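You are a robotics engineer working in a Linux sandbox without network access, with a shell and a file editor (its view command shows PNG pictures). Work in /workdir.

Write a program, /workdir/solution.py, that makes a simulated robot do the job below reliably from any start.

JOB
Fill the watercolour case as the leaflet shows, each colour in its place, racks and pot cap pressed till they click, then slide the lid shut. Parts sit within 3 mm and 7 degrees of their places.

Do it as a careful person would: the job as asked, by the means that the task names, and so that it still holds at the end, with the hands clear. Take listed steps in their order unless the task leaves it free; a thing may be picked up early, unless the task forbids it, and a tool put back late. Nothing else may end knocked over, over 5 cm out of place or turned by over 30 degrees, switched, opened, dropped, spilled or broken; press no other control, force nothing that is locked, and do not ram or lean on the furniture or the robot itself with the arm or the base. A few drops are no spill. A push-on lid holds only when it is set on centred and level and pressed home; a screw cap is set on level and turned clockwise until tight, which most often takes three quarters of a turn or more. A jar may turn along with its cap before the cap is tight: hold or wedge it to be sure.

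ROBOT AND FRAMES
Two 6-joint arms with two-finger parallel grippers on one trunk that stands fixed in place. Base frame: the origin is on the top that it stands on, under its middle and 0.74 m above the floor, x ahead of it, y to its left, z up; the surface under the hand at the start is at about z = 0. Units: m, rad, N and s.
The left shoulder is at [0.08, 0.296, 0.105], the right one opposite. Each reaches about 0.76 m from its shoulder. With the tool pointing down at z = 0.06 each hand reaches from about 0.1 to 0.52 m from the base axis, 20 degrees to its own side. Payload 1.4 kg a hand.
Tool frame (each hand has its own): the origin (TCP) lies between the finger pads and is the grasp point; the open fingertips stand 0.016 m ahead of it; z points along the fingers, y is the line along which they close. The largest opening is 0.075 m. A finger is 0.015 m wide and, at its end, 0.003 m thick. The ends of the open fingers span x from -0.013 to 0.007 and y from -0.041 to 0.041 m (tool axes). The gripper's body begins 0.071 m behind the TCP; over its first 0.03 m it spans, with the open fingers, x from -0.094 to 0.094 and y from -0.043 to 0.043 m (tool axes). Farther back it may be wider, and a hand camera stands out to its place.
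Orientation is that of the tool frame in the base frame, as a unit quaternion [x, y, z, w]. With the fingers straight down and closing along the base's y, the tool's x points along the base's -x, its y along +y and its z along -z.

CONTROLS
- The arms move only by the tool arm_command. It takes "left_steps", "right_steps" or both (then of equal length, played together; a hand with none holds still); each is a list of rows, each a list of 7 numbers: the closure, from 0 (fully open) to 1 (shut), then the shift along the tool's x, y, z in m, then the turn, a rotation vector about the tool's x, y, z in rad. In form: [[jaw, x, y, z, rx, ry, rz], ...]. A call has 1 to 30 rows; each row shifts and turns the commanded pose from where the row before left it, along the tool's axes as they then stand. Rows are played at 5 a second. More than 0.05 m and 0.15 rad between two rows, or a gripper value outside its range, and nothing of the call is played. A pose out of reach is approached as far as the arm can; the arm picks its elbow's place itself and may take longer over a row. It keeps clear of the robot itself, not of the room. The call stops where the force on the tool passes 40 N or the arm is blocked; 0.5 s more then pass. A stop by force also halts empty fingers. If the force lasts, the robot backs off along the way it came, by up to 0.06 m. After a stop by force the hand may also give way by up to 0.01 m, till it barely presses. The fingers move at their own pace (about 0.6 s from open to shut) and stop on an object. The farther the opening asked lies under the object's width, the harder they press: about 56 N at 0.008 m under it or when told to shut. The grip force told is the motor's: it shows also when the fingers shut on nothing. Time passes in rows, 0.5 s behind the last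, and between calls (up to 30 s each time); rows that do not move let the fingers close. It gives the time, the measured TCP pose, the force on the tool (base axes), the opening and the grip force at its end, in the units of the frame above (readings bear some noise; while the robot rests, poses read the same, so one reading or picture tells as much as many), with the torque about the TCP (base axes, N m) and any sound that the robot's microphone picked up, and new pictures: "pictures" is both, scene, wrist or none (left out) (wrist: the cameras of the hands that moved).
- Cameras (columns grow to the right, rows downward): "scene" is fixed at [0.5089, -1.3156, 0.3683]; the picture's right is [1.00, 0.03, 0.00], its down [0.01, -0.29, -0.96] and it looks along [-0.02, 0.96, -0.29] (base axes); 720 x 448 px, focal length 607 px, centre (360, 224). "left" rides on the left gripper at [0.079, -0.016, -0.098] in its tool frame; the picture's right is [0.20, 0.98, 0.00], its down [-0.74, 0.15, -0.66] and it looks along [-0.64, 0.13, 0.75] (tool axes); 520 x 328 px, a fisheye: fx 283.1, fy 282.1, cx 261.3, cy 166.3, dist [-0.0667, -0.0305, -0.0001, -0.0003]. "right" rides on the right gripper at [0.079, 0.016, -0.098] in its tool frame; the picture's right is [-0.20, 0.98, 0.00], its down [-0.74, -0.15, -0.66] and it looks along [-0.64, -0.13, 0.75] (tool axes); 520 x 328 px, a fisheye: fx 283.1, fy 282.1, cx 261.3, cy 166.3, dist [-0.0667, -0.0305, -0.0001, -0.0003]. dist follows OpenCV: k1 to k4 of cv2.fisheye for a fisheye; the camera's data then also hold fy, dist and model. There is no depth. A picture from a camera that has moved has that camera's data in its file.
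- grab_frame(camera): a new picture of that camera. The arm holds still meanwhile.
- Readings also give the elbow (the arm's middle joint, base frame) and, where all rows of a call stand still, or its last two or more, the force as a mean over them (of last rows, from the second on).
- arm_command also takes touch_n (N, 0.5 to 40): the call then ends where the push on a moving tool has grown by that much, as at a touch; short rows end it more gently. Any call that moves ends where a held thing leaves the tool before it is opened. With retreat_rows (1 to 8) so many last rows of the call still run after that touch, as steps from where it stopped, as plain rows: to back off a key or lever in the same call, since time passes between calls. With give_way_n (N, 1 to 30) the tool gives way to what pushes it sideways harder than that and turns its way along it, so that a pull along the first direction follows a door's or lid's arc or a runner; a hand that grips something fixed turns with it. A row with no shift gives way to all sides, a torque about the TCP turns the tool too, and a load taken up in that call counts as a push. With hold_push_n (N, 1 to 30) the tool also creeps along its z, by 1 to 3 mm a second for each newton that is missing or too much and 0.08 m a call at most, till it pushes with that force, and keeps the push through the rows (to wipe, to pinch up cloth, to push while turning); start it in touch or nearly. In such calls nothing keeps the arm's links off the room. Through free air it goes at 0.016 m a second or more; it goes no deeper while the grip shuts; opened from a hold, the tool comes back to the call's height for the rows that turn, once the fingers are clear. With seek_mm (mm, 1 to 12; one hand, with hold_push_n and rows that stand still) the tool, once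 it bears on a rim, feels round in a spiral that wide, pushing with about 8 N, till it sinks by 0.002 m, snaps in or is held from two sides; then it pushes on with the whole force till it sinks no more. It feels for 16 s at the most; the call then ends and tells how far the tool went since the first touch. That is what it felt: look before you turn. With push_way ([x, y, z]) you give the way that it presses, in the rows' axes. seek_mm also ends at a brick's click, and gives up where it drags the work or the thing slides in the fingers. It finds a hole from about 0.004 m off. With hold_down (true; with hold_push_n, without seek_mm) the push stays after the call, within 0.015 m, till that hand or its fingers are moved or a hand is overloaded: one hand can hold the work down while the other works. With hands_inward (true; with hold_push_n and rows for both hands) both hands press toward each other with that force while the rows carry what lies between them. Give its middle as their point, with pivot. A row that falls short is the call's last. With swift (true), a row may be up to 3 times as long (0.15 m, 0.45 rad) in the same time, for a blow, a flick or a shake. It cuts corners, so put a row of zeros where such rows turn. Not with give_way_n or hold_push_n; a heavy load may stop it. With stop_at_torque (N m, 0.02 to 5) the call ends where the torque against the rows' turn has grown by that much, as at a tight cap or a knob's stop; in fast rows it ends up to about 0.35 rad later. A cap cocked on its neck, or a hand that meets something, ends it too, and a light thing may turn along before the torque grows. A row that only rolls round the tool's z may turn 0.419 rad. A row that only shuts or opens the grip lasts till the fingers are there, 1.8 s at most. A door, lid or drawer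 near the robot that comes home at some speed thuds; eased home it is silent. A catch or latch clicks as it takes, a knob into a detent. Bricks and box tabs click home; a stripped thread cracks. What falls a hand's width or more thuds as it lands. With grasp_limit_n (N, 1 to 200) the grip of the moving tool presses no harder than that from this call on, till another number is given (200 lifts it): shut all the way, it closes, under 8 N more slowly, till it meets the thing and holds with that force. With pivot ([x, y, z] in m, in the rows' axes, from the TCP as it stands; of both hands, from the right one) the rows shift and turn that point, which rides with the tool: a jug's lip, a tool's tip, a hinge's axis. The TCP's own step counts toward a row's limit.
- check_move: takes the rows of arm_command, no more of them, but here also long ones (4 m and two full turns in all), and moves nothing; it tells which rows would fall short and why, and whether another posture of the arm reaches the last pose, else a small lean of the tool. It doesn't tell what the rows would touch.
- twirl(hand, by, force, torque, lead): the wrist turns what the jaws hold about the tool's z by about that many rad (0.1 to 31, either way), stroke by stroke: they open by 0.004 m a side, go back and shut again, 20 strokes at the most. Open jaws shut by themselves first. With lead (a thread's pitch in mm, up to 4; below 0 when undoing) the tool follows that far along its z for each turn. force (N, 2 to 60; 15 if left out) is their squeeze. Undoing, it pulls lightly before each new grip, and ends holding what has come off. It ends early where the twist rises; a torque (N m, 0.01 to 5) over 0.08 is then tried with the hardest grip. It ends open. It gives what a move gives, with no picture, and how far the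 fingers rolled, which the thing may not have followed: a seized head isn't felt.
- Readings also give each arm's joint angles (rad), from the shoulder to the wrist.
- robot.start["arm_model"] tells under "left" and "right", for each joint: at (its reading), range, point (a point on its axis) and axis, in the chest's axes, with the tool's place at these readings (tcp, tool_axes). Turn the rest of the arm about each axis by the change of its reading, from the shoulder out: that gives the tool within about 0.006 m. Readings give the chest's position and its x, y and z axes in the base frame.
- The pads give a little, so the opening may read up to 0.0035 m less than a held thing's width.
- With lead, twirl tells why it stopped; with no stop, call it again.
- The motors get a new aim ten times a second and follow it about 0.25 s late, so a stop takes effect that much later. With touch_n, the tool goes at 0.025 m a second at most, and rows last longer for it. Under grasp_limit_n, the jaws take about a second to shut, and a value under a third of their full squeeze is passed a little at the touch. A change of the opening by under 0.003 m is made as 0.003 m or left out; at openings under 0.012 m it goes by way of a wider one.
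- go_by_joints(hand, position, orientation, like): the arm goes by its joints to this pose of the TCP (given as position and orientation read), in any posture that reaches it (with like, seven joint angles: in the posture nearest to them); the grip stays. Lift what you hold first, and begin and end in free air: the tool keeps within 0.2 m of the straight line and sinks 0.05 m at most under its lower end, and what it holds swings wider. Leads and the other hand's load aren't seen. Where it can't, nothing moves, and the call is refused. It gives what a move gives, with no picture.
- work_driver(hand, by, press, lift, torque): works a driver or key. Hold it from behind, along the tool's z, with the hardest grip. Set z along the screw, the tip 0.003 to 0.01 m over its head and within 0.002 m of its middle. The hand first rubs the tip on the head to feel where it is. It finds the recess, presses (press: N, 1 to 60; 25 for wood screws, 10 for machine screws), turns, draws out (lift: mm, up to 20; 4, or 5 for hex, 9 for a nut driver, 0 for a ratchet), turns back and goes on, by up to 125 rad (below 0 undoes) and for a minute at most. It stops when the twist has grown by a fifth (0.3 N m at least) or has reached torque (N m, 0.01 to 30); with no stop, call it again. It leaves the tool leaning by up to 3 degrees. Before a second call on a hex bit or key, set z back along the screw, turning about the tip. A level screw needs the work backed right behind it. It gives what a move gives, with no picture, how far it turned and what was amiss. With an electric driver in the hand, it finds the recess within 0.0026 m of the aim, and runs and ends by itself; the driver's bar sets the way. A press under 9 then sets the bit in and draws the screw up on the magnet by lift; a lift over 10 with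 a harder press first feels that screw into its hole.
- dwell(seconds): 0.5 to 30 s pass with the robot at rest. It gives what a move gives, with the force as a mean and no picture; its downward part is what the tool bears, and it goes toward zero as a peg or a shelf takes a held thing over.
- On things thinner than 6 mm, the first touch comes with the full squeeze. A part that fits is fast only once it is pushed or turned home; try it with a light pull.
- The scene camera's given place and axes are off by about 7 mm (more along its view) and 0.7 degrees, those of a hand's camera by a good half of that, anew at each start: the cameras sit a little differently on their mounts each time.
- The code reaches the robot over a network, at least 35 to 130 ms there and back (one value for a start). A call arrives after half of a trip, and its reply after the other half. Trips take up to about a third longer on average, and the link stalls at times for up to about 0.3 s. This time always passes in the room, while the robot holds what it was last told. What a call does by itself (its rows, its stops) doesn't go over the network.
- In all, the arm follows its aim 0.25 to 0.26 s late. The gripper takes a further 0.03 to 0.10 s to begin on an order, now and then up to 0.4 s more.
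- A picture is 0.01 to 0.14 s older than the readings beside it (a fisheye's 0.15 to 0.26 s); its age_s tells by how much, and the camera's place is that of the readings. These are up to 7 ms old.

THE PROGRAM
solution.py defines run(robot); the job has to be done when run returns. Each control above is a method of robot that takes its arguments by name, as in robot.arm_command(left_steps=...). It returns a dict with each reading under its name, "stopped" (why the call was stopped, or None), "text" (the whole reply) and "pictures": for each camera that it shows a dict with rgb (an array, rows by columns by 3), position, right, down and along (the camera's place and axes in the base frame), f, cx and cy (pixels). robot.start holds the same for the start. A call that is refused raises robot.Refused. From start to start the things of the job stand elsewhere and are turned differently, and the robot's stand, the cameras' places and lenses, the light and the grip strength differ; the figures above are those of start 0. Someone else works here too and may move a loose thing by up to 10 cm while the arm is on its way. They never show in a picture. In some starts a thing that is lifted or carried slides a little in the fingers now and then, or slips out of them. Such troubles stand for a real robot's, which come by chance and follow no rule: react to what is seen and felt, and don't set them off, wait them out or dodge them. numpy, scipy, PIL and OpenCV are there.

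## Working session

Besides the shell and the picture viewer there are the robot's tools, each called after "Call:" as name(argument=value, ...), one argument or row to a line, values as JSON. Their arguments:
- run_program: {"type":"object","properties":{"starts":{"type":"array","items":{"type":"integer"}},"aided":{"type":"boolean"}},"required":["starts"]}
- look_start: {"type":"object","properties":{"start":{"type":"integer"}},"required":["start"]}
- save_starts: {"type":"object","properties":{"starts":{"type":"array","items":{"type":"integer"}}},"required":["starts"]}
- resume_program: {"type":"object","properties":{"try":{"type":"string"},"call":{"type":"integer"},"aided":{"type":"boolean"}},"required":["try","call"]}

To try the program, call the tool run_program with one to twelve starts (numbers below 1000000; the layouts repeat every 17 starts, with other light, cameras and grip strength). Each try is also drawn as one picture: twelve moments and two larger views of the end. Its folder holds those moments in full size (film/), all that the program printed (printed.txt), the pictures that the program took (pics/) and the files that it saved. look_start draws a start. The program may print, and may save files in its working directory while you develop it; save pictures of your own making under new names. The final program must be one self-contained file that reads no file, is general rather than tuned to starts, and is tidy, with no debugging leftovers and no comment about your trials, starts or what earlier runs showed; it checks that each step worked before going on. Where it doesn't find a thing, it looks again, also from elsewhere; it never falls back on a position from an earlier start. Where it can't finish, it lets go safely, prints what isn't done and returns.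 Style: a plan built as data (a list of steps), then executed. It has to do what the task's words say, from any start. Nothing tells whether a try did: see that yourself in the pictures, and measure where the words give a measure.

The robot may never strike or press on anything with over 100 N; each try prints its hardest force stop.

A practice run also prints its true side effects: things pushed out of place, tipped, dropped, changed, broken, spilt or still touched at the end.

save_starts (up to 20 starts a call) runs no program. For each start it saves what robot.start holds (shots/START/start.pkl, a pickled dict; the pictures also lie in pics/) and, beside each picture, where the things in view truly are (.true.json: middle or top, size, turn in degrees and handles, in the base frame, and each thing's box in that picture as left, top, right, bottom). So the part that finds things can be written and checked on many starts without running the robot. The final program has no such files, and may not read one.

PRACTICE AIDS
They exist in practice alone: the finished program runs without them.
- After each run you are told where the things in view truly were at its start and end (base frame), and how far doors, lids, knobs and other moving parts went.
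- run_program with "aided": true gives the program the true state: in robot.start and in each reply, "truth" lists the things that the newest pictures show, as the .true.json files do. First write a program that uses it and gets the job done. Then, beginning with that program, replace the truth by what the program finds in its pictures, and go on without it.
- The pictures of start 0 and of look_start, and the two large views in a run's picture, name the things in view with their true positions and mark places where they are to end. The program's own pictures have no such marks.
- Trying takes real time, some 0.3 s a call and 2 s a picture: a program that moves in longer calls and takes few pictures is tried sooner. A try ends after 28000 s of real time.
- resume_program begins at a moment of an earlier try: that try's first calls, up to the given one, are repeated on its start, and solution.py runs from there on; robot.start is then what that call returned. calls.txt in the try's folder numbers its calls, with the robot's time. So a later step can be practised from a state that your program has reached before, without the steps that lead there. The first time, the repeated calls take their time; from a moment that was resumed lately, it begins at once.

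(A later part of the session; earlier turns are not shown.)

View /workdir/pics/a.png

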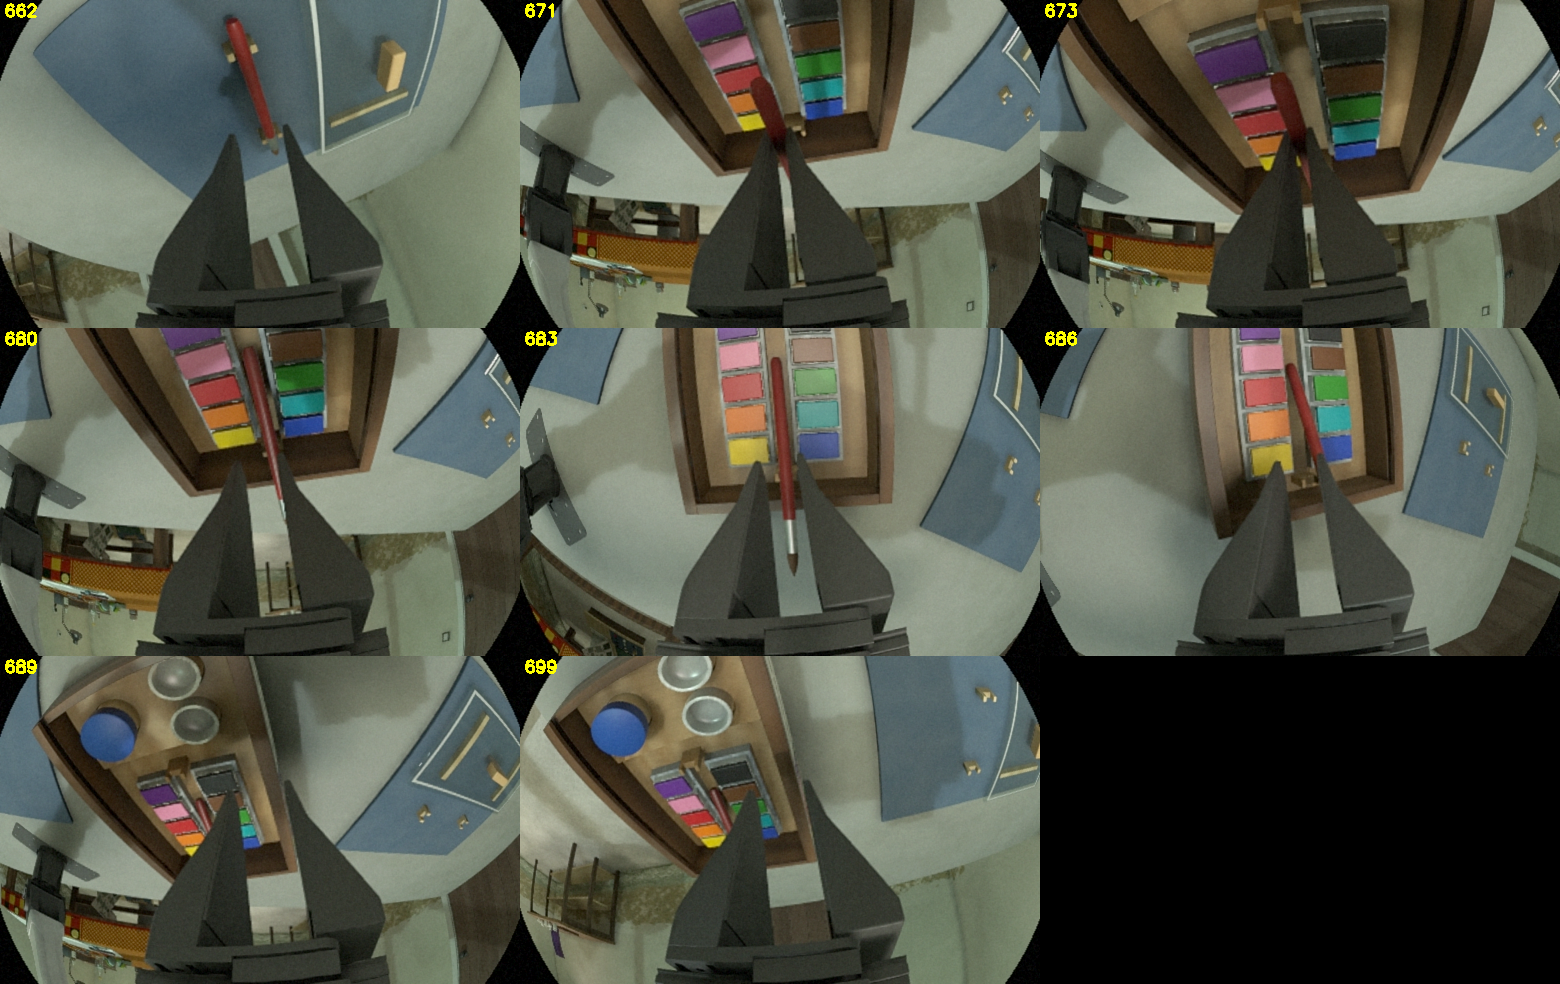

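```bash
cd /workdir && ./build.sh dev.py x20.py && cat > t189.py <<'E'
from pv import *
import os
lib.note=lambda *a:None
def redness(tone):
    return ramp(np.log(tone[..., 0] / tone[..., 1:].max(-1)), 0.12, 0.25) * ramp(tone[..., 1] / tone[..., 2], 1.12, 1.06)
SH=np.arange(-70,71)
def matches(view,T):
    along=np.arange(-150,151)
    side=unit(np.cross(apply(inv(T),view.eye),(1,0,0)))
    px=view.project(apply(T,MM*(np.outer(along,(1,0,0))+np.outer((0,6.5,-6.5),side)[:,None])))
    tones=sample(view.tone,px); shown=view.sees(px)[0]
    apart=ramp(norm(np.log(tones[1:]/tones[0])).min(0),0.05,0.15)
    red=redness(tones[0])*apart
    x=np.multiply.outer((1,-1),along-SH[:,None])
    return ((BRUSH_BUTT<x)&(x<BRUSH_NECK))@(shown*(2*red-0.7))+((BRUSH_NECK<x)&(x<BRUSH_TIP-4))@(shown*(2*(apart-red)-1))
def best(m):
    e,k=np.unravel_index(m.argmax(),m.shape); return int(e),int(SH[k]),round(float(m.max())),round(float(m[0].max()-m[1].max())),round(float(m.max()-m[0,np.abs(SH)<8].max()))
if __name__=='__main__':
  H,S=[],[]
  for p in sorted(glob.glob('runs/07[169]_start*')+glob.glob('runs/069*')):
    r=os.path.basename(p)
    if not os.path.exists(p+'/log.pkl'): continue
    N=open(p+'/notes.txt').read().split('\n')
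    sp=[int(l.split()[0]) for l in N if ' spot brush' in l]; si=[int(l.split()[0]) for l in N if 'SITS brush' in l]; la=[int(l.split()[0]) for l in N if ' lay ' in l]
    if not sp: continue
    V,_=views_of(r); h=[];s=[]
    for c in sp:
        v=V[max(k for k in V if k<=c)]; T=[T for k,T,_ in v.e['parts'] if k=='brush'][0]
        T=sweep(v,brush_wire,T,.01,2.4,.08); f=close_fit(v,BRUSH_KIND,brush_wire,T,np.diag([.003,.003,.004,.004,.004,.05])**2,(6,4,2.5))
        h.append(best(matches(v,f.T)))
    if si:
        tot=0
        for c in [k for k in V if la[-1]<k<=si[-1]]:
            v=V[c]; C=fit(v,lambda e,u:case_wire(e),sweep(v,lambda e,u:case_wire(e),v.e['case'],.01,3,.1),CASE_DOUBT,(6,4,2.5)).T; W=C@PLAN[20].T
            f=fit(v,brush_wire,W,(0.003,0.003,0.0002,0.005,0.005,0.03),(10,7,4,3,2),paint_at(v,BRUSH_KIND,W))
            m=matches(v,f.T); tot=tot+m; s.append(best(m))
        s.append(best(tot))
    print(r[-3:],*h,'| seat',*s[-1:],[x[:2] for x in s[:-1]])
E
timeout 200 python3 t189.py
```

```text
200 (0, -2, 150, 31, 0) (0, -2, 88, 24, 0) (0, -1, 101, 23, 0) (0, -1, 101, 23, 0) (0, -1, 100, 23, 0) (0, -1, 101, 22, 0) (0, -1, 99, 24, 0) (0, -1, 102, 20, 0) | seat (0, -1, 304, 87, 0) [(0, -2), (0, 0)]
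201 (0, 3, 123, 32, 0) | seat (0, 2, 201, 41, 0) [(0, 3), (0, -35)]
205 (0, 5, 149, 29, 0) (0, 6, 171, 33, 0) (0, -2, 178, 31, 0) | seat (0, -1, 179, 50, 0) [(0, -1), (1, -8)]
206 (0, -2, 152, 55, 0) | seat (0, 1, 314, 81, 0) [(0, -2), (0, 2)]
207 (0, 9, 166, 25, 2) (0, 9, 185, 32, 4) (0, 3, 158, 33, 0) | seat (0, 4, 231, 14, 0) [(0, 4), (0, -2)]
209 (0, 5, 148, 29, 0) (0, 5, 153, 21, 0) (0, -2, 168, 52, 0) | seat (0, -1, 310, 77, 0) [(0, -1), (0, -1)]
211 (0, 4, 156, 24, 0) (0, 3, 172, 25, 0) (0, -2, 181, 49, 0) | seat (0, 1, 175, 19, 0) [(0, -1), (1, -9)]
212 (0, -2, 113, 21, 0) | seat []
213 (0, 4, 122, 2, 0) | seat (0, 3, 236, 61, 0) [(0, 4), (0, 2)]
214 (0, 7, 154, 17, 0) | seat (0, 8, 284, 38, 2) [(0, 8), (1, -36)]
216 (0, 8, 176, 23, 1) (0, 9, 182, 33, 5) (0, -2, 182, 50, 0) | seat (0, -1, 268, 58, 0) [(0, -1), (0, 0)]
217 (0, -2, 150, 52, 0) | seat (0, -1, 221, 42, 0) [(0, -1), (0, 0)]
218 (0, 4, 134, 31, 0) | seat (0, 3, 300, 68, 0) [(0, 25), (0, 0)]
219 (0, 7, 167, 22, 0) | seat (0, 12, 224, 16, 5) [(0, 13), (1, -25)]
220 (0, 4, 159, 32, 0) (0, 4, 134, 0, 0) (0, -4, 173, 44, 0) | seat (0, -1, 282, 56, 0) [(1, -39), (0, -1)]
221 (0, 8, 171, 29, 0) | seat (0, 13, 250, 10, 4) [(0, 13), (1, -7)]
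222 (0, 6, 163, 14, 0) | seat (0, 6, 263, 68, 0) [(0, 7), (0, 5)]
223 (0, -2, 149, 59, 0) | seat (0, -1, 287, 54, 0) [(0, -2), (0, 1)]
224 (0, 9, 145, 18, 2) (0, 8, 160, 29, 1) (0, 4, 152, 33, 0) | seat (0, 1, 208, 24, 0) [(0, -5), (0, 1)]
225 (0, 6, 159, 25, 0) (0, 5, 165, 31, 0) (0, -2, 176, 50, 0) | seat (0, -1, 105, 59, 0) [(0, -1), (1, -5)]
226 (0, 8, 180, 31, 1) | seat (0, 6, 277, 39, 0) [(0, 7), (0, 4)]
227 (0, 8, 174, 26, 3) (0, 7, 152, 3, 0) (0, -4, 178, 55, 0) | seat (0, -1, 278, 37, 0) [(0, -2), (0, 0)]
228 (0, 4, 146, 26, 0) (0, 4, 166, 29, 0) (0, -2, 175, 28, 0) | seat (0, -1, 160, 27, 0) [(0, -1), (0, 13)]
229 (0, -2, 153, 56, 0) | seat (0, 0, 291, 84, 0) [(0, -1), (0, 0)]
230 (0, 4, 155, 29, 0) | seat (0, 3, 222, 38, 0) [(0, 4), (0, 3)]
231 (0, 5, 152, 23, 0) (1, -31, 130, -4, 4) (0, -4, 170, 46, 0) | seat (0, 0, 483, 69, 0) [(1, -35), (0, -1), (0, 0)]
232 (0, 4, 162, 30, 0) (0, 4, 160, 33, 0) (0, -1, 164, 49, 0) | seat (0, -1, 149, 34, 0) [(0, -1), (1, -61)]
233 (0, 8, 172, 22, 0) (0, 7, 167, 18, 0) (0, -4, 169, 25, 0) | seat (0, 1, 273, 50, 0) [(0, -2), (0, 1)]
234 (0, -3, 139, 56, 0) | seat (0, 0, 244, 48, 0) [(0, -2), (0, 1)]
235 (0, 3, 125, 33, 0) | seat (0, 3, 248, 32, 0) [(0, 3), (0, 14)]
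236 (0, 7, 178, 31, 0) | seat (0, 7, 273, 14, 0) [(0, 14), (0, -2)]
237 (0, 7, 173, 20, 0) | seat (0, 13, 223, 13, 4) [(0, 13), (0, 1)]
238 (0, 8, 172, 19, 1) | seat (0, 8, 250, 32, 1) [(0, 8), (1, -35)]
```

```bash
cd /workdir && cat > t190.py <<'E'
from t189 import *
def at(v,px,z):
    g=np.c_[(*combinations(around(.9,.001),around(.9,.001)),)]; g=np.c_[g,0*g[:,0]+z]; g=g[norm(g-v.eye)<.45]
    return g[norm(v.project(g)-px).argmin()]
v=pic('083_start255',662); a,b=at(v,(232,18),.018),at(v,(270,137),.018); print(norm(a-b))
for sh in (-20,0,15):
    T=pose(b)@rot_z(heading(a-b))@shift(MM*(78+sh))
    T=sweep(v,brush_wire,T,.01,2.4,.08); f=close_fit(v,BRUSH_KIND,brush_wire,T,np.diag([.003,.003,.004,.004,.004,.05])**2,(6,4,2.5))
    print(sh,round(f.score,2),best(matches(v,f.T)))
for n,p,q in((680,(250,22),(279,165)),(683,(256,30),(270,190))):
    v=pic('083_start255',n); a,b=at(v,p,.042),at(v,q,.058); x=unit(a-b)
    T=pose(a)@rot_z(heading(x))@rot_y(-np.arcsin(x[2]))@shift(-.016); print(n,norm(a-b),best(matches(v,T)))
E
timeout 100 python3 t190.py
```

```text
0.13579396157414375
-20 0.6 (1, -9, 161, -17, 90)
0 0.65 (1, -18, 161, -17, 64)
15 0.71 (1, -42, 161, -18, 21)
680 0.14069825869569247 (0, -24, 79, 8, 23)
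683 0.10591033943860258 (1, -50, 162, -31, 44)
```

```bash
cd /workdir && cat > t191.py <<'E'
from dl import *
import json,copy as cp
from PIL import Image
np.set_printoptions(precision=3,suppress=True,linewidth=200)
st=pickle.load(open('shots/260/start.pkl','rb'))
R=types.SimpleNamespace(start=st)
arms=[Arm(R,'left'),Arm(R,'right')]
v=View(st['pictures']['scene']); v.balance(grey_gain(v.rgb,~v.blocked)); v.blocked|=v.cover_balls(np.vstack([a.balls() for a in arms]+[MAST_BALLS]))
b=find_bench(v); print(b[:3,3],yaw_of(b)/DEG)
room=Room(arms,b); a=arms[0]; g=room.parked(a); print(a.q,a.tool[:3,3],g)
def parts(q):
    up,fo,tool=arm_balls(a.root,q); hand=placed(tool,hand_balls(a.side,a.gap)); whole=np.vstack([hand,fo,up[3:]])
    wall=(room.wall-apply(inv(b),whole[:,:3])[:,0]-whole[:,3]).min()
    return 'clr %.3f high %.3f wall %.3f mast %.3f self %.3f slack %.3f other %.3f'%(room.clearance(a,q[None],a.gap)[0],room.high_gap(whole),wall,ball_gap(whole,MAST_BALLS),a.self_gap(q,a.gap),a.slack(q),ball_gap(whole,arms[1].outline(arms[1].q)))
for q in np.linspace(a.q,g,9): print(q,parts(q))
t=np.r_[a.q[0],TUCKED[1:5],a.q[5]]
for q in np.linspace(a.q,t,6): print(q,parts(q))
try: print(len(room.route(a,g)))
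except Exception as e: print(e)
E
timeout 100 python3 t191.py; grep -n "def sync" -A16 src/d_arm.py; python3 - <<'E'
import cv2,glob
ims=[cv2.imread(p) for p in ('/workdir/runs/083_start260/pics/001_scene.png',sorted(glob.glob('/workdir/runs/083_start260/pics/*scene.png'))[-1])]
import numpy as np; cv2.imwrite('/workdir/pics/a.png',np.hstack(ims))
E
```

```text
[ 0.546 -0.113  0.   ] 46.999999999999986
[-0.196  0.073  1.688  1.388 -0.012  0.188] [0.299 0.242 0.141] [ 2.4  -0.15  1.7   1.3   0.    0.  ]
[-0.196  0.073  1.688  1.388 -0.012  0.188] clr -0.112 high -0.112 wall -0.112 mast 0.229 self 0.077 slack 0.147 other 0.508
[ 0.129  0.045  1.69   1.377 -0.011  0.165] clr -0.196 high -0.196 wall -0.196 mast 0.235 self 0.077 slack 0.158 other 0.534
[ 0.453  0.017  1.691  1.366 -0.009  0.141] clr -0.249 high -0.249 wall -0.249 mast 0.240 self 0.076 slack 0.169 other 0.540
[ 0.778 -0.011  1.693  1.355 -0.008  0.118] clr -0.267 high -0.267 wall -0.267 mast 0.243 self 0.076 slack 0.180 other 0.545
[ 1.102 -0.038  1.694  1.344 -0.006  0.094] clr -0.248 high -0.248 wall -0.248 mast 0.244 self 0.075 slack 0.191 other 0.547
[ 1.427 -0.066  1.696  1.333 -0.005  0.071] clr -0.196 high -0.196 wall -0.196 mast 0.244 self 0.075 slack 0.202 other 0.548
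[ 1.751 -0.094  1.697  1.322 -0.003  0.047] clr -0.117 high -0.121 wall -0.121 mast 0.242 self 0.076 slack 0.213 other 0.546
[ 2.076 -0.122  1.699  1.311 -0.002  0.024] clr -0.032 high -0.036 wall -0.036 mast 0.235 self 0.076 slack 0.224 other 0.544
[ 2.4  -0.15  1.7   1.3   0.    0.  ] clr 0.049 high 0.049 wall 0.049 mast 0.232 self 0.076 slack 0.180 other 0.540
[-0.196  0.073  1.688  1.388 -0.012  0.188] clr -0.112 high -0.112 wall -0.112 mast 0.229 self 0.077 slack 0.147 other 0.508
[-0.196 -0.086  1.591  1.391 -0.01   0.188] clr -0.101 high -0.101 wall -0.101 mast 0.228 self 0.085 slack 0.144 other 0.517
[-0.196 -0.244  1.493  1.393 -0.007  0.188] clr -0.085 high -0.085 wall -0.085 mast 0.227 self 0.093 slack 0.142 other 0.528
[-0.196 -0.403  1.395  1.395 -0.005  0.188] clr -0.060 high -0.060 wall -0.060 mast 0.225 self 0.101 slack 0.140 other 0.530
[-0.196 -0.561  1.298  1.398 -0.002  0.188] clr -0.025 high -0.025 wall -0.025 mast 0.226 self 0.105 slack 0.137 other 0.530
[-0.196 -0.72   1.2    1.4    0.     0.188] clr 0.018 high 0.018 wall 0.018 mast 0.224 self 0.107 slack 0.135 other 0.531
114
152:    def sync(self):
153-        """Tell the controller the motors' aim anew, since steps add up with small errors; failing that, where they stand."""
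154-        stand, s = self.motor, self.side
155-        if stand[2] < JOINT_LOW[2]:
156-            stand = self.reach(self.tool[None])[0] - self.bend(stand)
157-        for aim in np.clip([self.aim] * self.synced + [stand], JOINT_LOW + 0.01, JOINT_HIGH - 0.01):
158-            T = forward(self.nominal_root, aim)
159-            with suppress(self.robot.Refused):
160-                self.read(self.robot.go_by_joints(
161-                    hand=self.name, position=T[:3, 3].tolist(), orientation=Rotation.from_matrix(T[:3, :3]).as_quat().tolist(),
162-                    like=np.r_[-s * aim[0], aim[1], 0, aim[2], aim[3], s * aim[4] + np.pi / 2, s * aim[5]].tolist()))
163-                self.aim, self.synced = aim, True
164-                return
165-        self.aim, self.synced = self.motor.copy(), False
166-
167-    def play(self, aims, pace=0.04, still=0, **options):
168-        """Lead the motors' aim through a list of angles, by at most pace metres a row."""
```

View /workdir/pics/a.png

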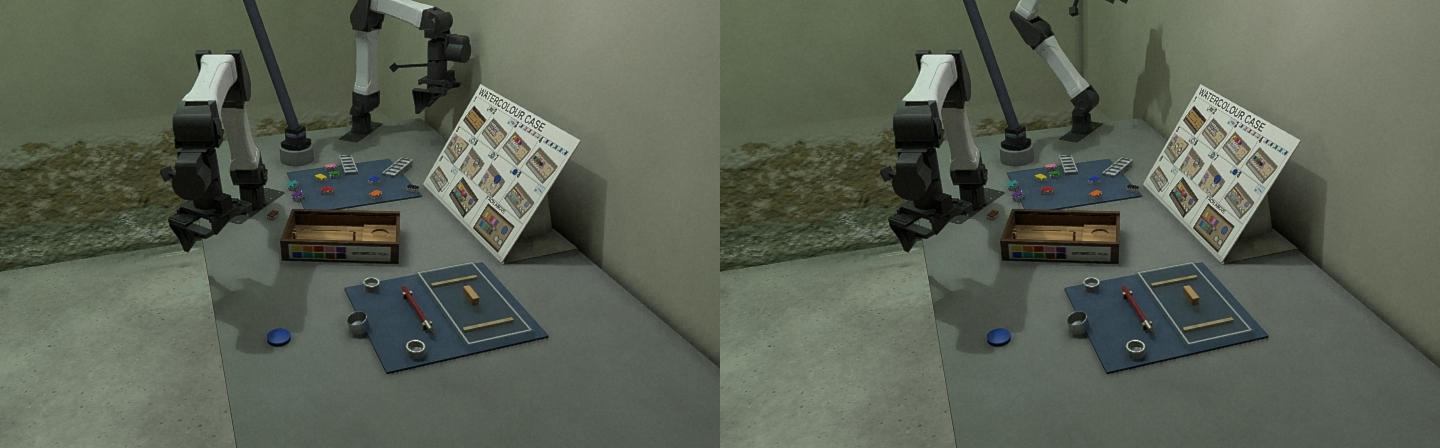

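```bash
cd /workdir && grep -n "\.wall\b" src/*.py | cut -c1-150; cat > p3.py <<'E'
from ed import *
sub('src/c_scene.py','''def red_streaks(views, bench):
    """The level poses of long, thin, red patches."""
    def red(tone):
        return ramp(np.log(tone[..., 0] / tone[..., 1:].max(-1)), 0.12, 0.25) * ramp(tone[..., 1] / tone[..., 2], 1.12, 1.06)

    step = 0.002
    marked = cv2.morphologyEx(np.uint8(colour_map(views, red, bench,''','''def redness(tone):
    return ramp(np.log(tone[..., 0] / tone[..., 1:].max(-1)), 0.12, 0.25) * ramp(tone[..., 1] / tone[..., 2], 1.12, 1.06)


def brush_amiss(views, poses):
    """The shift along its axis and the turn end for end that the brush clearly has, in views that show it about at these poses."""
    along, shifts = np.arange(-150, 151), np.arange(-70, 71)
    x = np.multiply.outer((1, -1), along - shifts[:, None])
    handle, head = (BRUSH_BUTT < x) & (x < BRUSH_NECK), (BRUSH_NECK < x) & (x < BRUSH_TIP - 4)
    scores = np.outer((1, 0), np.where(np.abs(shifts) <= 10, 8.0, 2))
    for view, T in zip(views, poses):
        sides = np.outer((0, 6.5, -6.5), unit(np.cross(apply(inv(T), view.eye), (1, 0, 0))))
        pixels = view.project(apply(T, MM * (np.outer(along, (1, 0, 0)) + sides[:, None])))
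        tones, shown = sample(view.tone, pixels), view.sees(pixels[0])
        stands_out = ramp(norm(np.log(tones[1:] / tones[0])).min(0), 0.05, 0.15)
        red = redness(tones[0]) * stands_out
        scores += handle @ (shown * (2 * red - 0.7)) + head @ (shown * (2 * (stands_out - red) - 1))
    end, k = np.unravel_index(scores.argmax(), scores.shape)
    note("  brush ends", end, shifts[k], "%.0f" % (scores[0].max() - scores[1].max()))
    return shift(MM * shifts[k]) @ rot_z(end * np.pi) if end or abs(shifts[k]) > 10 else np.eye(4)


def red_streaks(views, bench):
    """The level poses of long, thin, red patches."""
    step = 0.002
    marked = cv2.morphologyEx(np.uint8(colour_map(views, redness, bench,''')
sub('src/k_handler.py','''        if kind.mouth and reach > 0.005 and''','''        if kind is BRUSH_KIND:
            part.T = part.T @ brush_amiss([view], [part.T])
        if kind.mouth and reach > 0.005 and''')
s=open('src/l_worker.py').read()
a=s.index('    def upside_down('); b=s.index('    def seen_off(')
s=s[:a]+'''    def wrong_way(self, kind, seat, views):
        """Whether aligned views show the pot in its seat with the closed end up, or the brush reversed or far along its axis."""
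        wanted = self.room.case.T @ seat
        if kind is BRUSH_KIND:
            return not np.array_equal(brush_amiss(views, [self.fit_top(view, kind, wanted).T for view in views]), np.eye(4))
        seen = [openness(view, kind, wanted, self.room.behind_walls) for view in views if kind is POT_KIND]
        note("  open", seen)
        return max([share for share in seen if share is not None], default=1) < 0.33

    def fit_top(self, view, kind, T):
        return fit(view, kind.upper_wire, T, (0.003, 0.003, 0.0002, 0.005, 0.005, 0.03), (10, 7, 4, 3, 2), paint_at(view, kind, T),
                   hidden=self.room.behind_walls)

'''+s[b:]
open('src/l_worker.py','w').write(s)
sub('src/l_worker.py','self.upside_down(','self.wrong_way(')
sub('src/l_worker.py','''            found = fit(view, kind.upper_wire, wanted, (0.003, 0.003, 0.0002, 0.005, 0.005, 0.03), (10, 7, 4, 3, 2),
                        paint_at(view, kind, wanted), hidden=self.room.behind_walls)
''','''            found = self.fit_top(view, kind, wanted)
''')
sub('src/g_room.py','''        self.wall = WALL - 0.08     # till the bench has been measured
''','''        reached = max((apply(inv(bench), arm.outset[:, :3])[:, 0] + arm.outset[:, 3]).max() for arm in arms)
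        self.wall = max(WALL - 0.08, reached - 0.04)    # till the bench has been measured
''')
sub('src/d_arm.py','''        self.opening = self.gap
        self.held''','''        self.opening = self.gap
        self.outset = self.balls()      # round the arm as it stood at first, where there can be no wall
        self.held''')
E
python3 p3.py && ./build.sh dev.py x20.py && cat >> t191.py <<'E'
print('wall',room.wall)
for yaw in (-.2,0,.3,.8,1.3):
    a.motor=np.r_[yaw,TUCKED[1:5],.18]
    try: P=room.route(a,g); print(yaw,len(P),'deepest %.3f'%max(room.wall-room.high_gap(a.outline(q)) for q in P))
    except Exception as e: print(yaw,e)
E
timeout 100 python3 t191.py | tail -9; cat > t192.py <<'E'
from pv import *
import os
lib.note=lambda *a:None
bad=[];n=[0,0,0]
for p in sorted(glob.glob('runs/07[169]_start*')+glob.glob('runs/069*')):
    r=os.path.basename(p)
    if not os.path.exists(p+'/log.pkl'): continue
    N=open(p+'/notes.txt').read().split('\n')
    sp=[int(l.split()[0]) for l in N if ' spot brush' in l]; si=[int(l.split()[0]) for l in N if 'SITS brush' in l]; la=[int(l.split()[0]) for l in N if ' lay ' in l]
    if not sp: continue
    V,_=views_of(r)
    for j,c in enumerate(sp):
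        v=V[max(k for k in V if k<=c)]; T0=[T for k,T,_ in v.e['parts'] if k=='brush'][0]
        for wrong in (0,1)[:1+(j==0)]:
            T=T0@(shift(-.037)@rot_z(np.pi) if wrong else np.eye(4))
            T=sweep(v,brush_wire,T,.01,2.4,.08); f=close_fit(v,BRUSH_KIND,brush_wire,T,np.diag([.003,.003,.004,.004,.004,.05])**2,(6,4,2.5))
            d=between(T0,f.T@brush_amiss([v],[f.T])); n[wrong]+=1
            if norm(d[3:])>.3 or norm(d[:3])>.015: bad.append((r[-3:],c,wrong,mm(d)))
    if si:
        w=loadck(r,'s21'); w.room.put_case(V[max(k for k in V if k<=si[-1])].e['case'])
        n[2]+=1
        if w.wrong_way(BRUSH_KIND,PLAN[20].T,w.aligned([V[k] for k in V if la[-1]<k<=si[-1]])): bad.append((r[-3:],'seat'))
print(n,*bad,sep='\n')
E
timeout 200 python3 t192.py
```

```text
src/g_room.py:27:        self.wall = WALL - 0.08     # till the bench has been measured
src/g_room.py:147:        wall = self.wall - apply(inv(self.bench), balls[..., :3])[..., 0]
src/h_survey.py:88:        room.bench, room.wall = T @ shift(y=(inv(T) @ room.bench)[1, 3]), WALL
[-0.196 -0.561  1.298  1.398 -0.002  0.188] clr 0.047 high 0.047 wall 0.047 mast 0.226 self 0.105 slack 0.137 other 0.530
[-0.196 -0.72   1.2    1.4    0.     0.188] clr 0.090 high 0.090 wall 0.090 mast 0.224 self 0.107 slack 0.135 other 0.531
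58
wall 0.16170736182799278
-0.2 30 deepest 0.128
0 28 deepest 0.128
0.3 26 deepest 0.128
0.8 22 deepest 0.128
1.3 19 deepest 0.143
[66, 33, 32]
('213', 608, 1, '[-3.0 37.8 3.1 | 46.4 0.7 -173.2]')
('233', 754, 1, '[11.0 -10.3 -1.6 | 0.1 0.1 0.5]')
```

```bash
cd /workdir && cat x20.py; cat > x30.py <<'E'
def experiment(w):
    follow = Arm.follow
    def spy(self, *a, **k):
        try: return follow(self, *a, **k)
        except Trouble as t:
            print("FOLLOW", self.name, t, np.round(self.q, 2)); raise
    Arm.follow = spy
    for s in PLAN[1:]: w.done[s.name] = None
    print("LEFT", [s.name for s in work(w)][:2], len(w.room.parts), "real %.0f" % (_time.time() - T0))
E
./build.sh dev.py x30.py; sed -n 167,208p src/d_arm.py
```

```text
RESUME = None
def experiment(w):
    global QUIET
    QUIET = True
    left = work(w)
    print("LEFT", [s.name for s in left][:3], "calls", SPY.count, "clock", w.busy.reply.get("clock"), "real %.0f" % (_time.time() - T0))

    def play(self, aims, pace=0.04, still=0, **options):
        """Lead the motors' aim through a list of angles, by at most pace metres a row."""
        path = [self.aim]
        for aim in np.clip(np.reshape(aims, (-1, 6)), JOINT_LOW, JOINT_HIGH):
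            poses = forward(self.root, np.linspace(path[-1], aim, 9))
            steps = between(poses[:-1], poses[1:])
            count = 8 * max(norm(steps[:, :3]).max() / pace, norm(steps[:, 3:]).max() / min(0.135, 5 * pace))
            path += list(np.linspace(path[-1], aim, int(count) + 2)[1:])
        path += path[-1:] * still
        for first in range(1, len(path), 30):
            aims = np.array([self.aim] + path[first:first + 30])
            poses = forward(self.root, aims)
            steps = inv(poses[:-1]) @ poses[1:]
            rows = np.c_[np.full(len(steps), np.clip(1 - self.opening / FULL_GAP, 0, 1)), steps[:, :3, 3], rotvec(steps)]
            reply = self.robot.arm_command(**{self.name + "_steps": rows.tolist()}, **options)
            self.read(reply)
            self.aim, short = aims[-1], "out of reach" in reply["text"]
            touched = reply["stopped"] or "leant on" in reply["text"] and "it leant on something"
            if (touched or np.abs(self.aim - self.motor).max() > 0.35
                    or short and norm(between(poses[-1], forward(self.root, self.motor))[:3]) > 0.03):
                self.aim, self.synced = self.motor.copy(), False
                raise Trouble(f"the {self.name} arm was held up: {touched}") if touched else Shortfall(f"the {self.name} arm fell short")
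            if short:
                self.sync()

    def follow(self, path, pace=0.04, still=1, forces=(0 * UP,), point=PAD, **options):
        """Lead the links through a list of angles, aiming ahead by the friction, the play and the forces to bear on with."""
        aims, last, play, run = [], self.q, self.way, np.zeros(6)
        lead = np.clip(self.lag(), -0.7, 0.7)
        shares = np.linspace(0, len(forces) - 1, len(path) + 1)[1:]
        for q, force in zip(path, np.transpose([np.interp(shares, range(len(forces)), f) for f in np.transpose(forces)])):
            step = np.where(np.abs(q - last) > 0.002, q - last, 0)
            last, run = last + step, np.where(run * step < 0, 0, run) + step
            lead, play = (np.where(step, np.sign(step), old) for old in (lead, play))
            aims.append(q - self.bend(q - self.bend(q)) + PLAY * play + self.friction(q) * lead - self.droop(q)
                        + self.strain(q, point, force))
        calm = int(10 * ramp(last[2], 0.9, 0.55)) * (still > 1)     # a stretched arm is slow to come to rest
        self.play(aims, pace, still + calm, **options)
        if still and not np.any(forces) and self.tool[2, 3] > 0.07:
            self.stops = self.stops + (np.abs(run) > 0.035)
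            self.rub = self.rub * (1 + (np.abs(run) > 0.035) * np.clip(lead * self.lag() - 1, -0.7, 0.7) / self.stops)
```

Call:
run_program(
  starts=[260,239],
  aided=true,
)

```text
start 260: the program ran to its end; ended at 0 s after 0 calls; force stops 0; side effects: none; picture: runs/085_start260/film.png
truly, at the start (base frame, m): watercolour case middle [0.364, -0.369, 0.026], turned 24.0 degrees; paint pan middle [0.146, -0.105, 0.013], turned 72.0 degrees; paint pan middle [0.327, -0.131, 0.013], turned -11.0 degrees; paint pan middle [0.204, -0.167, 0.013], turned -70.0 degrees; paint pan middle [0.134, -0.03, 0.013], turned -45.0 degrees; paint pan middle [0.148, -0.224, 0.012], turned 137.0 degrees; paint pan middle [0.284, -0.054, 0.013], turned 167.0 degrees; paint pan middle [0.1, -0.176, 0.012], turned 138.0 degrees; paint pan middle [0.17, -0.067, 0.013], turned -45.0 degrees; paint pan middle [0.147, -0.334, 0.007], turned 7.0 degrees; paint pan middle [0.398, -0.053, 0.013], turned -90.0 degrees; mixing well middle [0.504, -0.503, 0.015], turned -45.0 degrees; mixing well middle [0.66, -0.642, 0.015], turned 73.0 degrees; rinsing pot middle [0.538, -0.623, 0.016], turned 24.0 degrees; travel brush middle [0.621, -0.54, 0.018], turned -45.0 degrees; sliding lid middle [0.698, -0.462, 0.025], turned -45.0 degrees
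truly, at the end (base frame, m): watercolour case middle [0.364, -0.369, 0.026], turned 24.0 degrees; paint pan middle [0.146, -0.105, 0.013], turned 72.0 degrees; paint pan middle [0.327, -0.131, 0.013], turned -11.0 degrees; paint pan middle [0.204, -0.167, 0.013], turned -70.0 degrees; paint pan middle [0.134, -0.03, 0.013], turned -45.0 degrees; paint pan middle [0.148, -0.224, 0.012], turned 137.0 degrees; paint pan middle [0.284, -0.054, 0.013], turned 167.0 degrees; paint pan middle [0.1, -0.176, 0.012], turned 138.0 degrees; paint pan middle [0.17, -0.067, 0.013], turned -45.0 degrees; paint pan middle [0.147, -0.334, 0.007], turned 7.0 degrees; paint pan middle [0.398, -0.053, 0.013], turned -90.0 degrees; mixing well middle [0.504, -0.503, 0.015], turned -45.0 degrees; mixing well middle [0.66, -0.642, 0.015], turned 73.0 degrees; rinsing pot middle [0.538, -0.623, 0.016], turned 24.0 degrees; travel brush middle [0.621, -0.54, 0.018], turned -45.0 degrees; sliding lid middle [0.698, -0.462, 0.025], turned -45.0 degrees
File "solution.py", line 3417, in run | if RESUME: | NameError: name 'RESUME' is not defined |

start 239: the program ran to its end; ended at 0 s after 0 calls; force stops 0; side effects: none; picture: runs/085_start239/film.png
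truly, at the start (base frame, m): watercolour case middle [0.386, -0.365, 0.026], turned 29.0 degrees; paint pan middle [0.141, -0.054, 0.013], turned 134.0 degrees; paint pan middle [0.401, -0.018, 0.011], turned 112.0 degrees; paint pan middle [0.174, -0.086, 0.013], turned -141.0 degrees; paint pan middle [0.384, -0.127, 0.01], turned 61.0 degrees; paint pan middle [0.11, -0.178, 0.013], turned -142.0 degrees; paint pan middle [0.319, 0.061, 0.01], turned 45.0 degrees; paint pan middle [0.245, 0.094, 0.013], turned -80.0 degrees; paint pan middle [0.116, -0.361, 0.007], turned -34.0 degrees; paint pan middle [0.338, -0.147, 0.013], turned -176.0 degrees; mixing well middle [0.441, -0.592, 0.009], turned -121.0 degrees; mixing well middle [0.703, -0.658, 0.012], turned 138.0 degrees; rinsing pot middle [0.454, -0.706, 0.012], turned 125.0 degrees; travel brush middle [0.621, -0.54, 0.018], turned -45.0 degrees; sliding lid middle [0.741, -0.525, 0.025], turned 136.0 degrees; pan rack middle [0.308, -0.004, 0.011], turned -45.0 degrees
truly, at the end (base frame, m): watercolour case middle [0.386, -0.365, 0.026], turned 29.0 degrees; paint pan middle [0.141, -0.054, 0.013], turned 134.0 degrees; paint pan middle [0.401, -0.018, 0.011], turned 112.0 degrees; paint pan middle [0.174, -0.086, 0.013], turned -141.0 degrees; paint pan middle [0.384, -0.127, 0.01], turned 61.0 degrees; paint pan middle [0.11, -0.178, 0.013], turned -142.0 degrees; paint pan middle [0.319, 0.061, 0.01], turned 45.0 degrees; paint pan middle [0.245, 0.094, 0.013], turned -80.0 degrees; paint pan middle [0.116, -0.361, 0.007], turned -34.0 degrees; paint pan middle [0.338, -0.147, 0.013], turned -176.0 degrees; mixing well middle [0.441, -0.592, 0.009], turned -121.0 degrees; mixing well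 middle [0.703, -0.658, 0.012], turned 138.0 degrees; rinsing pot middle [0.454, -0.706, 0.012], turned 125.0 degrees; travel brush middle [0.621, -0.54, 0.018], turned -45.0 degrees; sliding lid middle [0.741, -0.525, 0.025], turned 136.0 degrees; pan rack middle [0.308, -0.004, 0.011], turned -45.0 degrees
File "solution.py", line 3417, in run | if RESUME: | NameError: name 'RESUME' is not defined |
```

```bash
cd /workdir && sed -i '1i RESUME = None' x30.py && ./build.sh dev.py x30.py
```

```text
(no output)
```

Call:
run_program(
  starts=[260],
  aided=true,
)

```text
start 260: the program ran to its end; ended at 116 s after 69 calls; force stops 0; side effects: none; picture: runs/086_start260/film.png
truly, at the start (base frame, m): watercolour case middle [0.364, -0.369, 0.026], turned 24.0 degrees; paint pan middle [0.146, -0.105, 0.013], turned 72.0 degrees; paint pan middle [0.327, -0.131, 0.013], turned -11.0 degrees; paint pan middle [0.204, -0.167, 0.013], turned -70.0 degrees; paint pan middle [0.134, -0.03, 0.013], turned -45.0 degrees; paint pan middle [0.148, -0.224, 0.012], turned 137.0 degrees; paint pan middle [0.284, -0.054, 0.013], turned 167.0 degrees; paint pan middle [0.1, -0.176, 0.012], turned 138.0 degrees; paint pan middle [0.17, -0.067, 0.013], turned -45.0 degrees; paint pan middle [0.147, -0.334, 0.007], turned 7.0 degrees; paint pan middle [0.398, -0.053, 0.013], turned -90.0 degrees; mixing well middle [0.504, -0.503, 0.015], turned -45.0 degrees; mixing well middle [0.66, -0.642, 0.015], turned 73.0 degrees; rinsing pot middle [0.538, -0.623, 0.016], turned 24.0 degrees; travel brush middle [0.621, -0.54, 0.018], turned -45.0 degrees; sliding lid middle [0.698, -0.462, 0.025], turned -45.0 degrees
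truly, at the end (base frame, m): watercolour case middle [0.364, -0.369, 0.026], turned 24.0 degrees; paint pan middle [0.146, -0.105, 0.013], turned 72.0 degrees; paint pan middle [0.327, -0.131, 0.013], turned -11.0 degrees; paint pan middle [0.204, -0.167, 0.013], turned -70.0 degrees; paint pan middle [0.134, -0.03, 0.013], turned -45.0 degrees; paint pan middle [0.148, -0.224, 0.012], turned 137.0 degrees; paint pan middle [0.284, -0.054, 0.013], turned 167.0 degrees; paint pan middle [0.1, -0.176, 0.012], turned 138.0 degrees; paint pan middle [0.17, -0.067, 0.013], turned -45.0 degrees; paint pan middle [0.147, -0.334, 0.007], turned 7.0 degrees; paint pan middle [0.398, -0.053, 0.013], turned -90.0 degrees; mixing well middle [0.504, -0.503, 0.015], turned -45.0 degrees; mixing well middle [0.66, -0.642, 0.015], turned 73.0 degrees; rinsing pot middle [0.538, -0.623, 0.016], turned 24.0 degrees; travel brush middle [0.621, -0.54, 0.018], turned -45.0 degrees; sliding lid middle [0.698, -0.462, 0.025], turned -45.0 degrees
0 STEP look over the bench s0 0s
43   >> right hand out of reach, approached as far as the arm can: row 13 (row 13: joint 1, 4 at its end (1 is at the shoulder); short by 0.009 m and 0.035 rad)
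FOLLOW right the right arm fell short [ 2.5 -0.7  1.2  1.4 -0.2 -1.5]
67 find_box board 0.92
67 find_box case 0.98
67 find_box board 0.94
LEFT [] 18 real 58
```

```bash
cd /workdir && ./rs.sh 079_start230 s20 21 && sed -i 's/^    w.misfits.clear()/    w.misfits.clear()\n    b = next(p for p in w.room.parts if p.kind is BRUSH_KIND); b.T = b.T @ shift(-.05) @ rot_z(np.pi)/' x22.py && ./build.sh dev.py x22.py
```

```text
591 STEP brush s20 735s
```

Call:
resume_program(
  try="079_start230",
  call=591,
  aided=true,
)

```text
start 230: the program ran to its end; ended at 1146 s after 26 calls; force stops 0; side effects: none; picture: runs/087_start230/film.png
truly, at the start (base frame, m): watercolour case middle [0.352, 0.247, 0.026], turned 31.0 degrees; paint pan middle [0.197, 0.564, 0.012], turned -104.0 degrees; paint pan middle [0.349, 0.553, 0.013], turned 13.0 degrees; paint pan middle [0.203, 0.408, 0.013], turned 91.0 degrees; paint pan middle [0.376, 0.617, 0.013], turned -70.0 degrees; paint pan middle [0.272, 0.468, 0.013], turned -49.0 degrees; paint pan middle [0.508, 0.417, 0.013], turned -50.0 degrees; paint pan middle [0.204, 0.655, 0.013], turned -19.0 degrees; paint pan middle [0.453, 0.657, 0.013], turned -177.0 degrees; paint pan middle [0.132, 0.432, 0.007], turned -85.0 degrees; paint pan middle [0.407, 0.492, 0.013], turned -74.0 degrees; mixing well middle [0.254, -0.013, 0.015], turned 78.0 degrees; mixing well middle [0.117, -0.051, 0.009], turned 151.0 degrees; rinsing pot middle [0.131, -0.177, 0.012], turned 52.0 degrees; travel brush middle [0.307, -0.071, 0.018], turned -90.0 degrees; sliding lid middle [0.433, -0.031, 0.025], turned 89.0 degrees
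truly, at the end (base frame, m): watercolour case middle [0.352, 0.247, 0.026], turned 31.0 degrees; paint pan middle [0.262, 0.223, 0.021], turned -149.0 degrees; paint pan middle [0.282, 0.235, 0.021], turned 31.0 degrees; paint pan middle [0.302, 0.248, 0.021], turned 30.0 degrees; paint pan middle [0.324, 0.26, 0.021], turned -149.0 degrees; paint pan middle [0.344, 0.271, 0.021], turned 31.0 degrees; paint pan middle [0.288, 0.177, 0.021], turned -149.0 degrees; paint pan middle [0.308, 0.19, 0.021], turned 31.0 degrees; paint pan middle [0.329, 0.203, 0.021], turned -149.0 degrees; paint pan middle [0.35, 0.215, 0.021], turned -149.0 degrees; paint pan middle [0.37, 0.228, 0.021], turned -149.0 degrees; mixing well middle [0.422, 0.254, 0.021], turned 168.0 degrees; mixing well middle [0.455, 0.274, 0.021], turned -85.0 degrees; rinsing pot middle [0.409, 0.313, 0.024], turned -170.0 degrees; travel brush middle [0.317, 0.225, 0.031], turned 31.0 degrees; sliding lid middle [0.433, -0.031, 0.025], turned 89.0 degrees
LEFT [] real 136
```

```bash
cd /workdir && grep " lay \|SITS\|TROUBLE\|brush\|replan" $(ls -d runs/08*_start230 | tail -1)/notes.txt | cut -c1-150
```

```text
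591 STEP brush s20 0s
591 == brush left False cost 0.5 r 0.39 tilt 0>0 w 9 c 0.5
594 spot brush None ['0.59', '0.57'] [0.7 -8.7 7.4 | 0.1 -0.0 0.8] tilt 0
594   brush ends 1 -39 -44
594 replan gap -321.3 [1.1 -47.7 0.0 | -0.0 -0.5 -179.2]
594 == brush left True cost 0.1 r 0.43 tilt 15>30 w 9 c 0.0
597 spot brush None ['0.82', '0.83'] [-1.3 0.1 6.4 | -1.9 -0.1 -0.7] tilt 15
597   brush ends 0 3 16
606 lay [10 15] [9.9 0.7 15.2 | 0.6 0.0 0.9] T(14.9 0.7 14.0 y0 t35) [-0.4  1.5  1.4]
608 lay [-12  10] [-6.0 -0.4 9.4 | -0.3 0.0 0.7] T(-0.0 -0.8 9.0 y0 t35) [2.8 2.3 1. ]
609 lay [-6.  3.] [-6.1 -0.8 3.2 | -0.4 -0.0 0.2] T(-0.0 -0.8 2.0 y0 t35) [-0.2  1.4  2.4]
610 lay [-16.   0.] [-5.6 -0.4 -0.4 | -0.3 0.1 0.3] T(-0.0 -0.8 2.0 y0 t37) [0.7 0.6 3.9]
617 SITS brush [0.67, 0.51] [-0.7 -1.1 -0.1] T(-0.0 -0.8 0.0 y0 t34)
617   brush ends 0 3 101
```

```bash
cd /workdir && cp -r src bak/20_src && python3 final.py && cp final_solution.py solution.py && grep -n "note(\|truth\|checkpoint" solution.py | head -3; python3 -c "import solution"
```

```text
unused globals []
unused in rack_wire {'eye'}
unused methods []
unread attrs set()
3298 lines; longest 140 ; over 140: 0
[]
```

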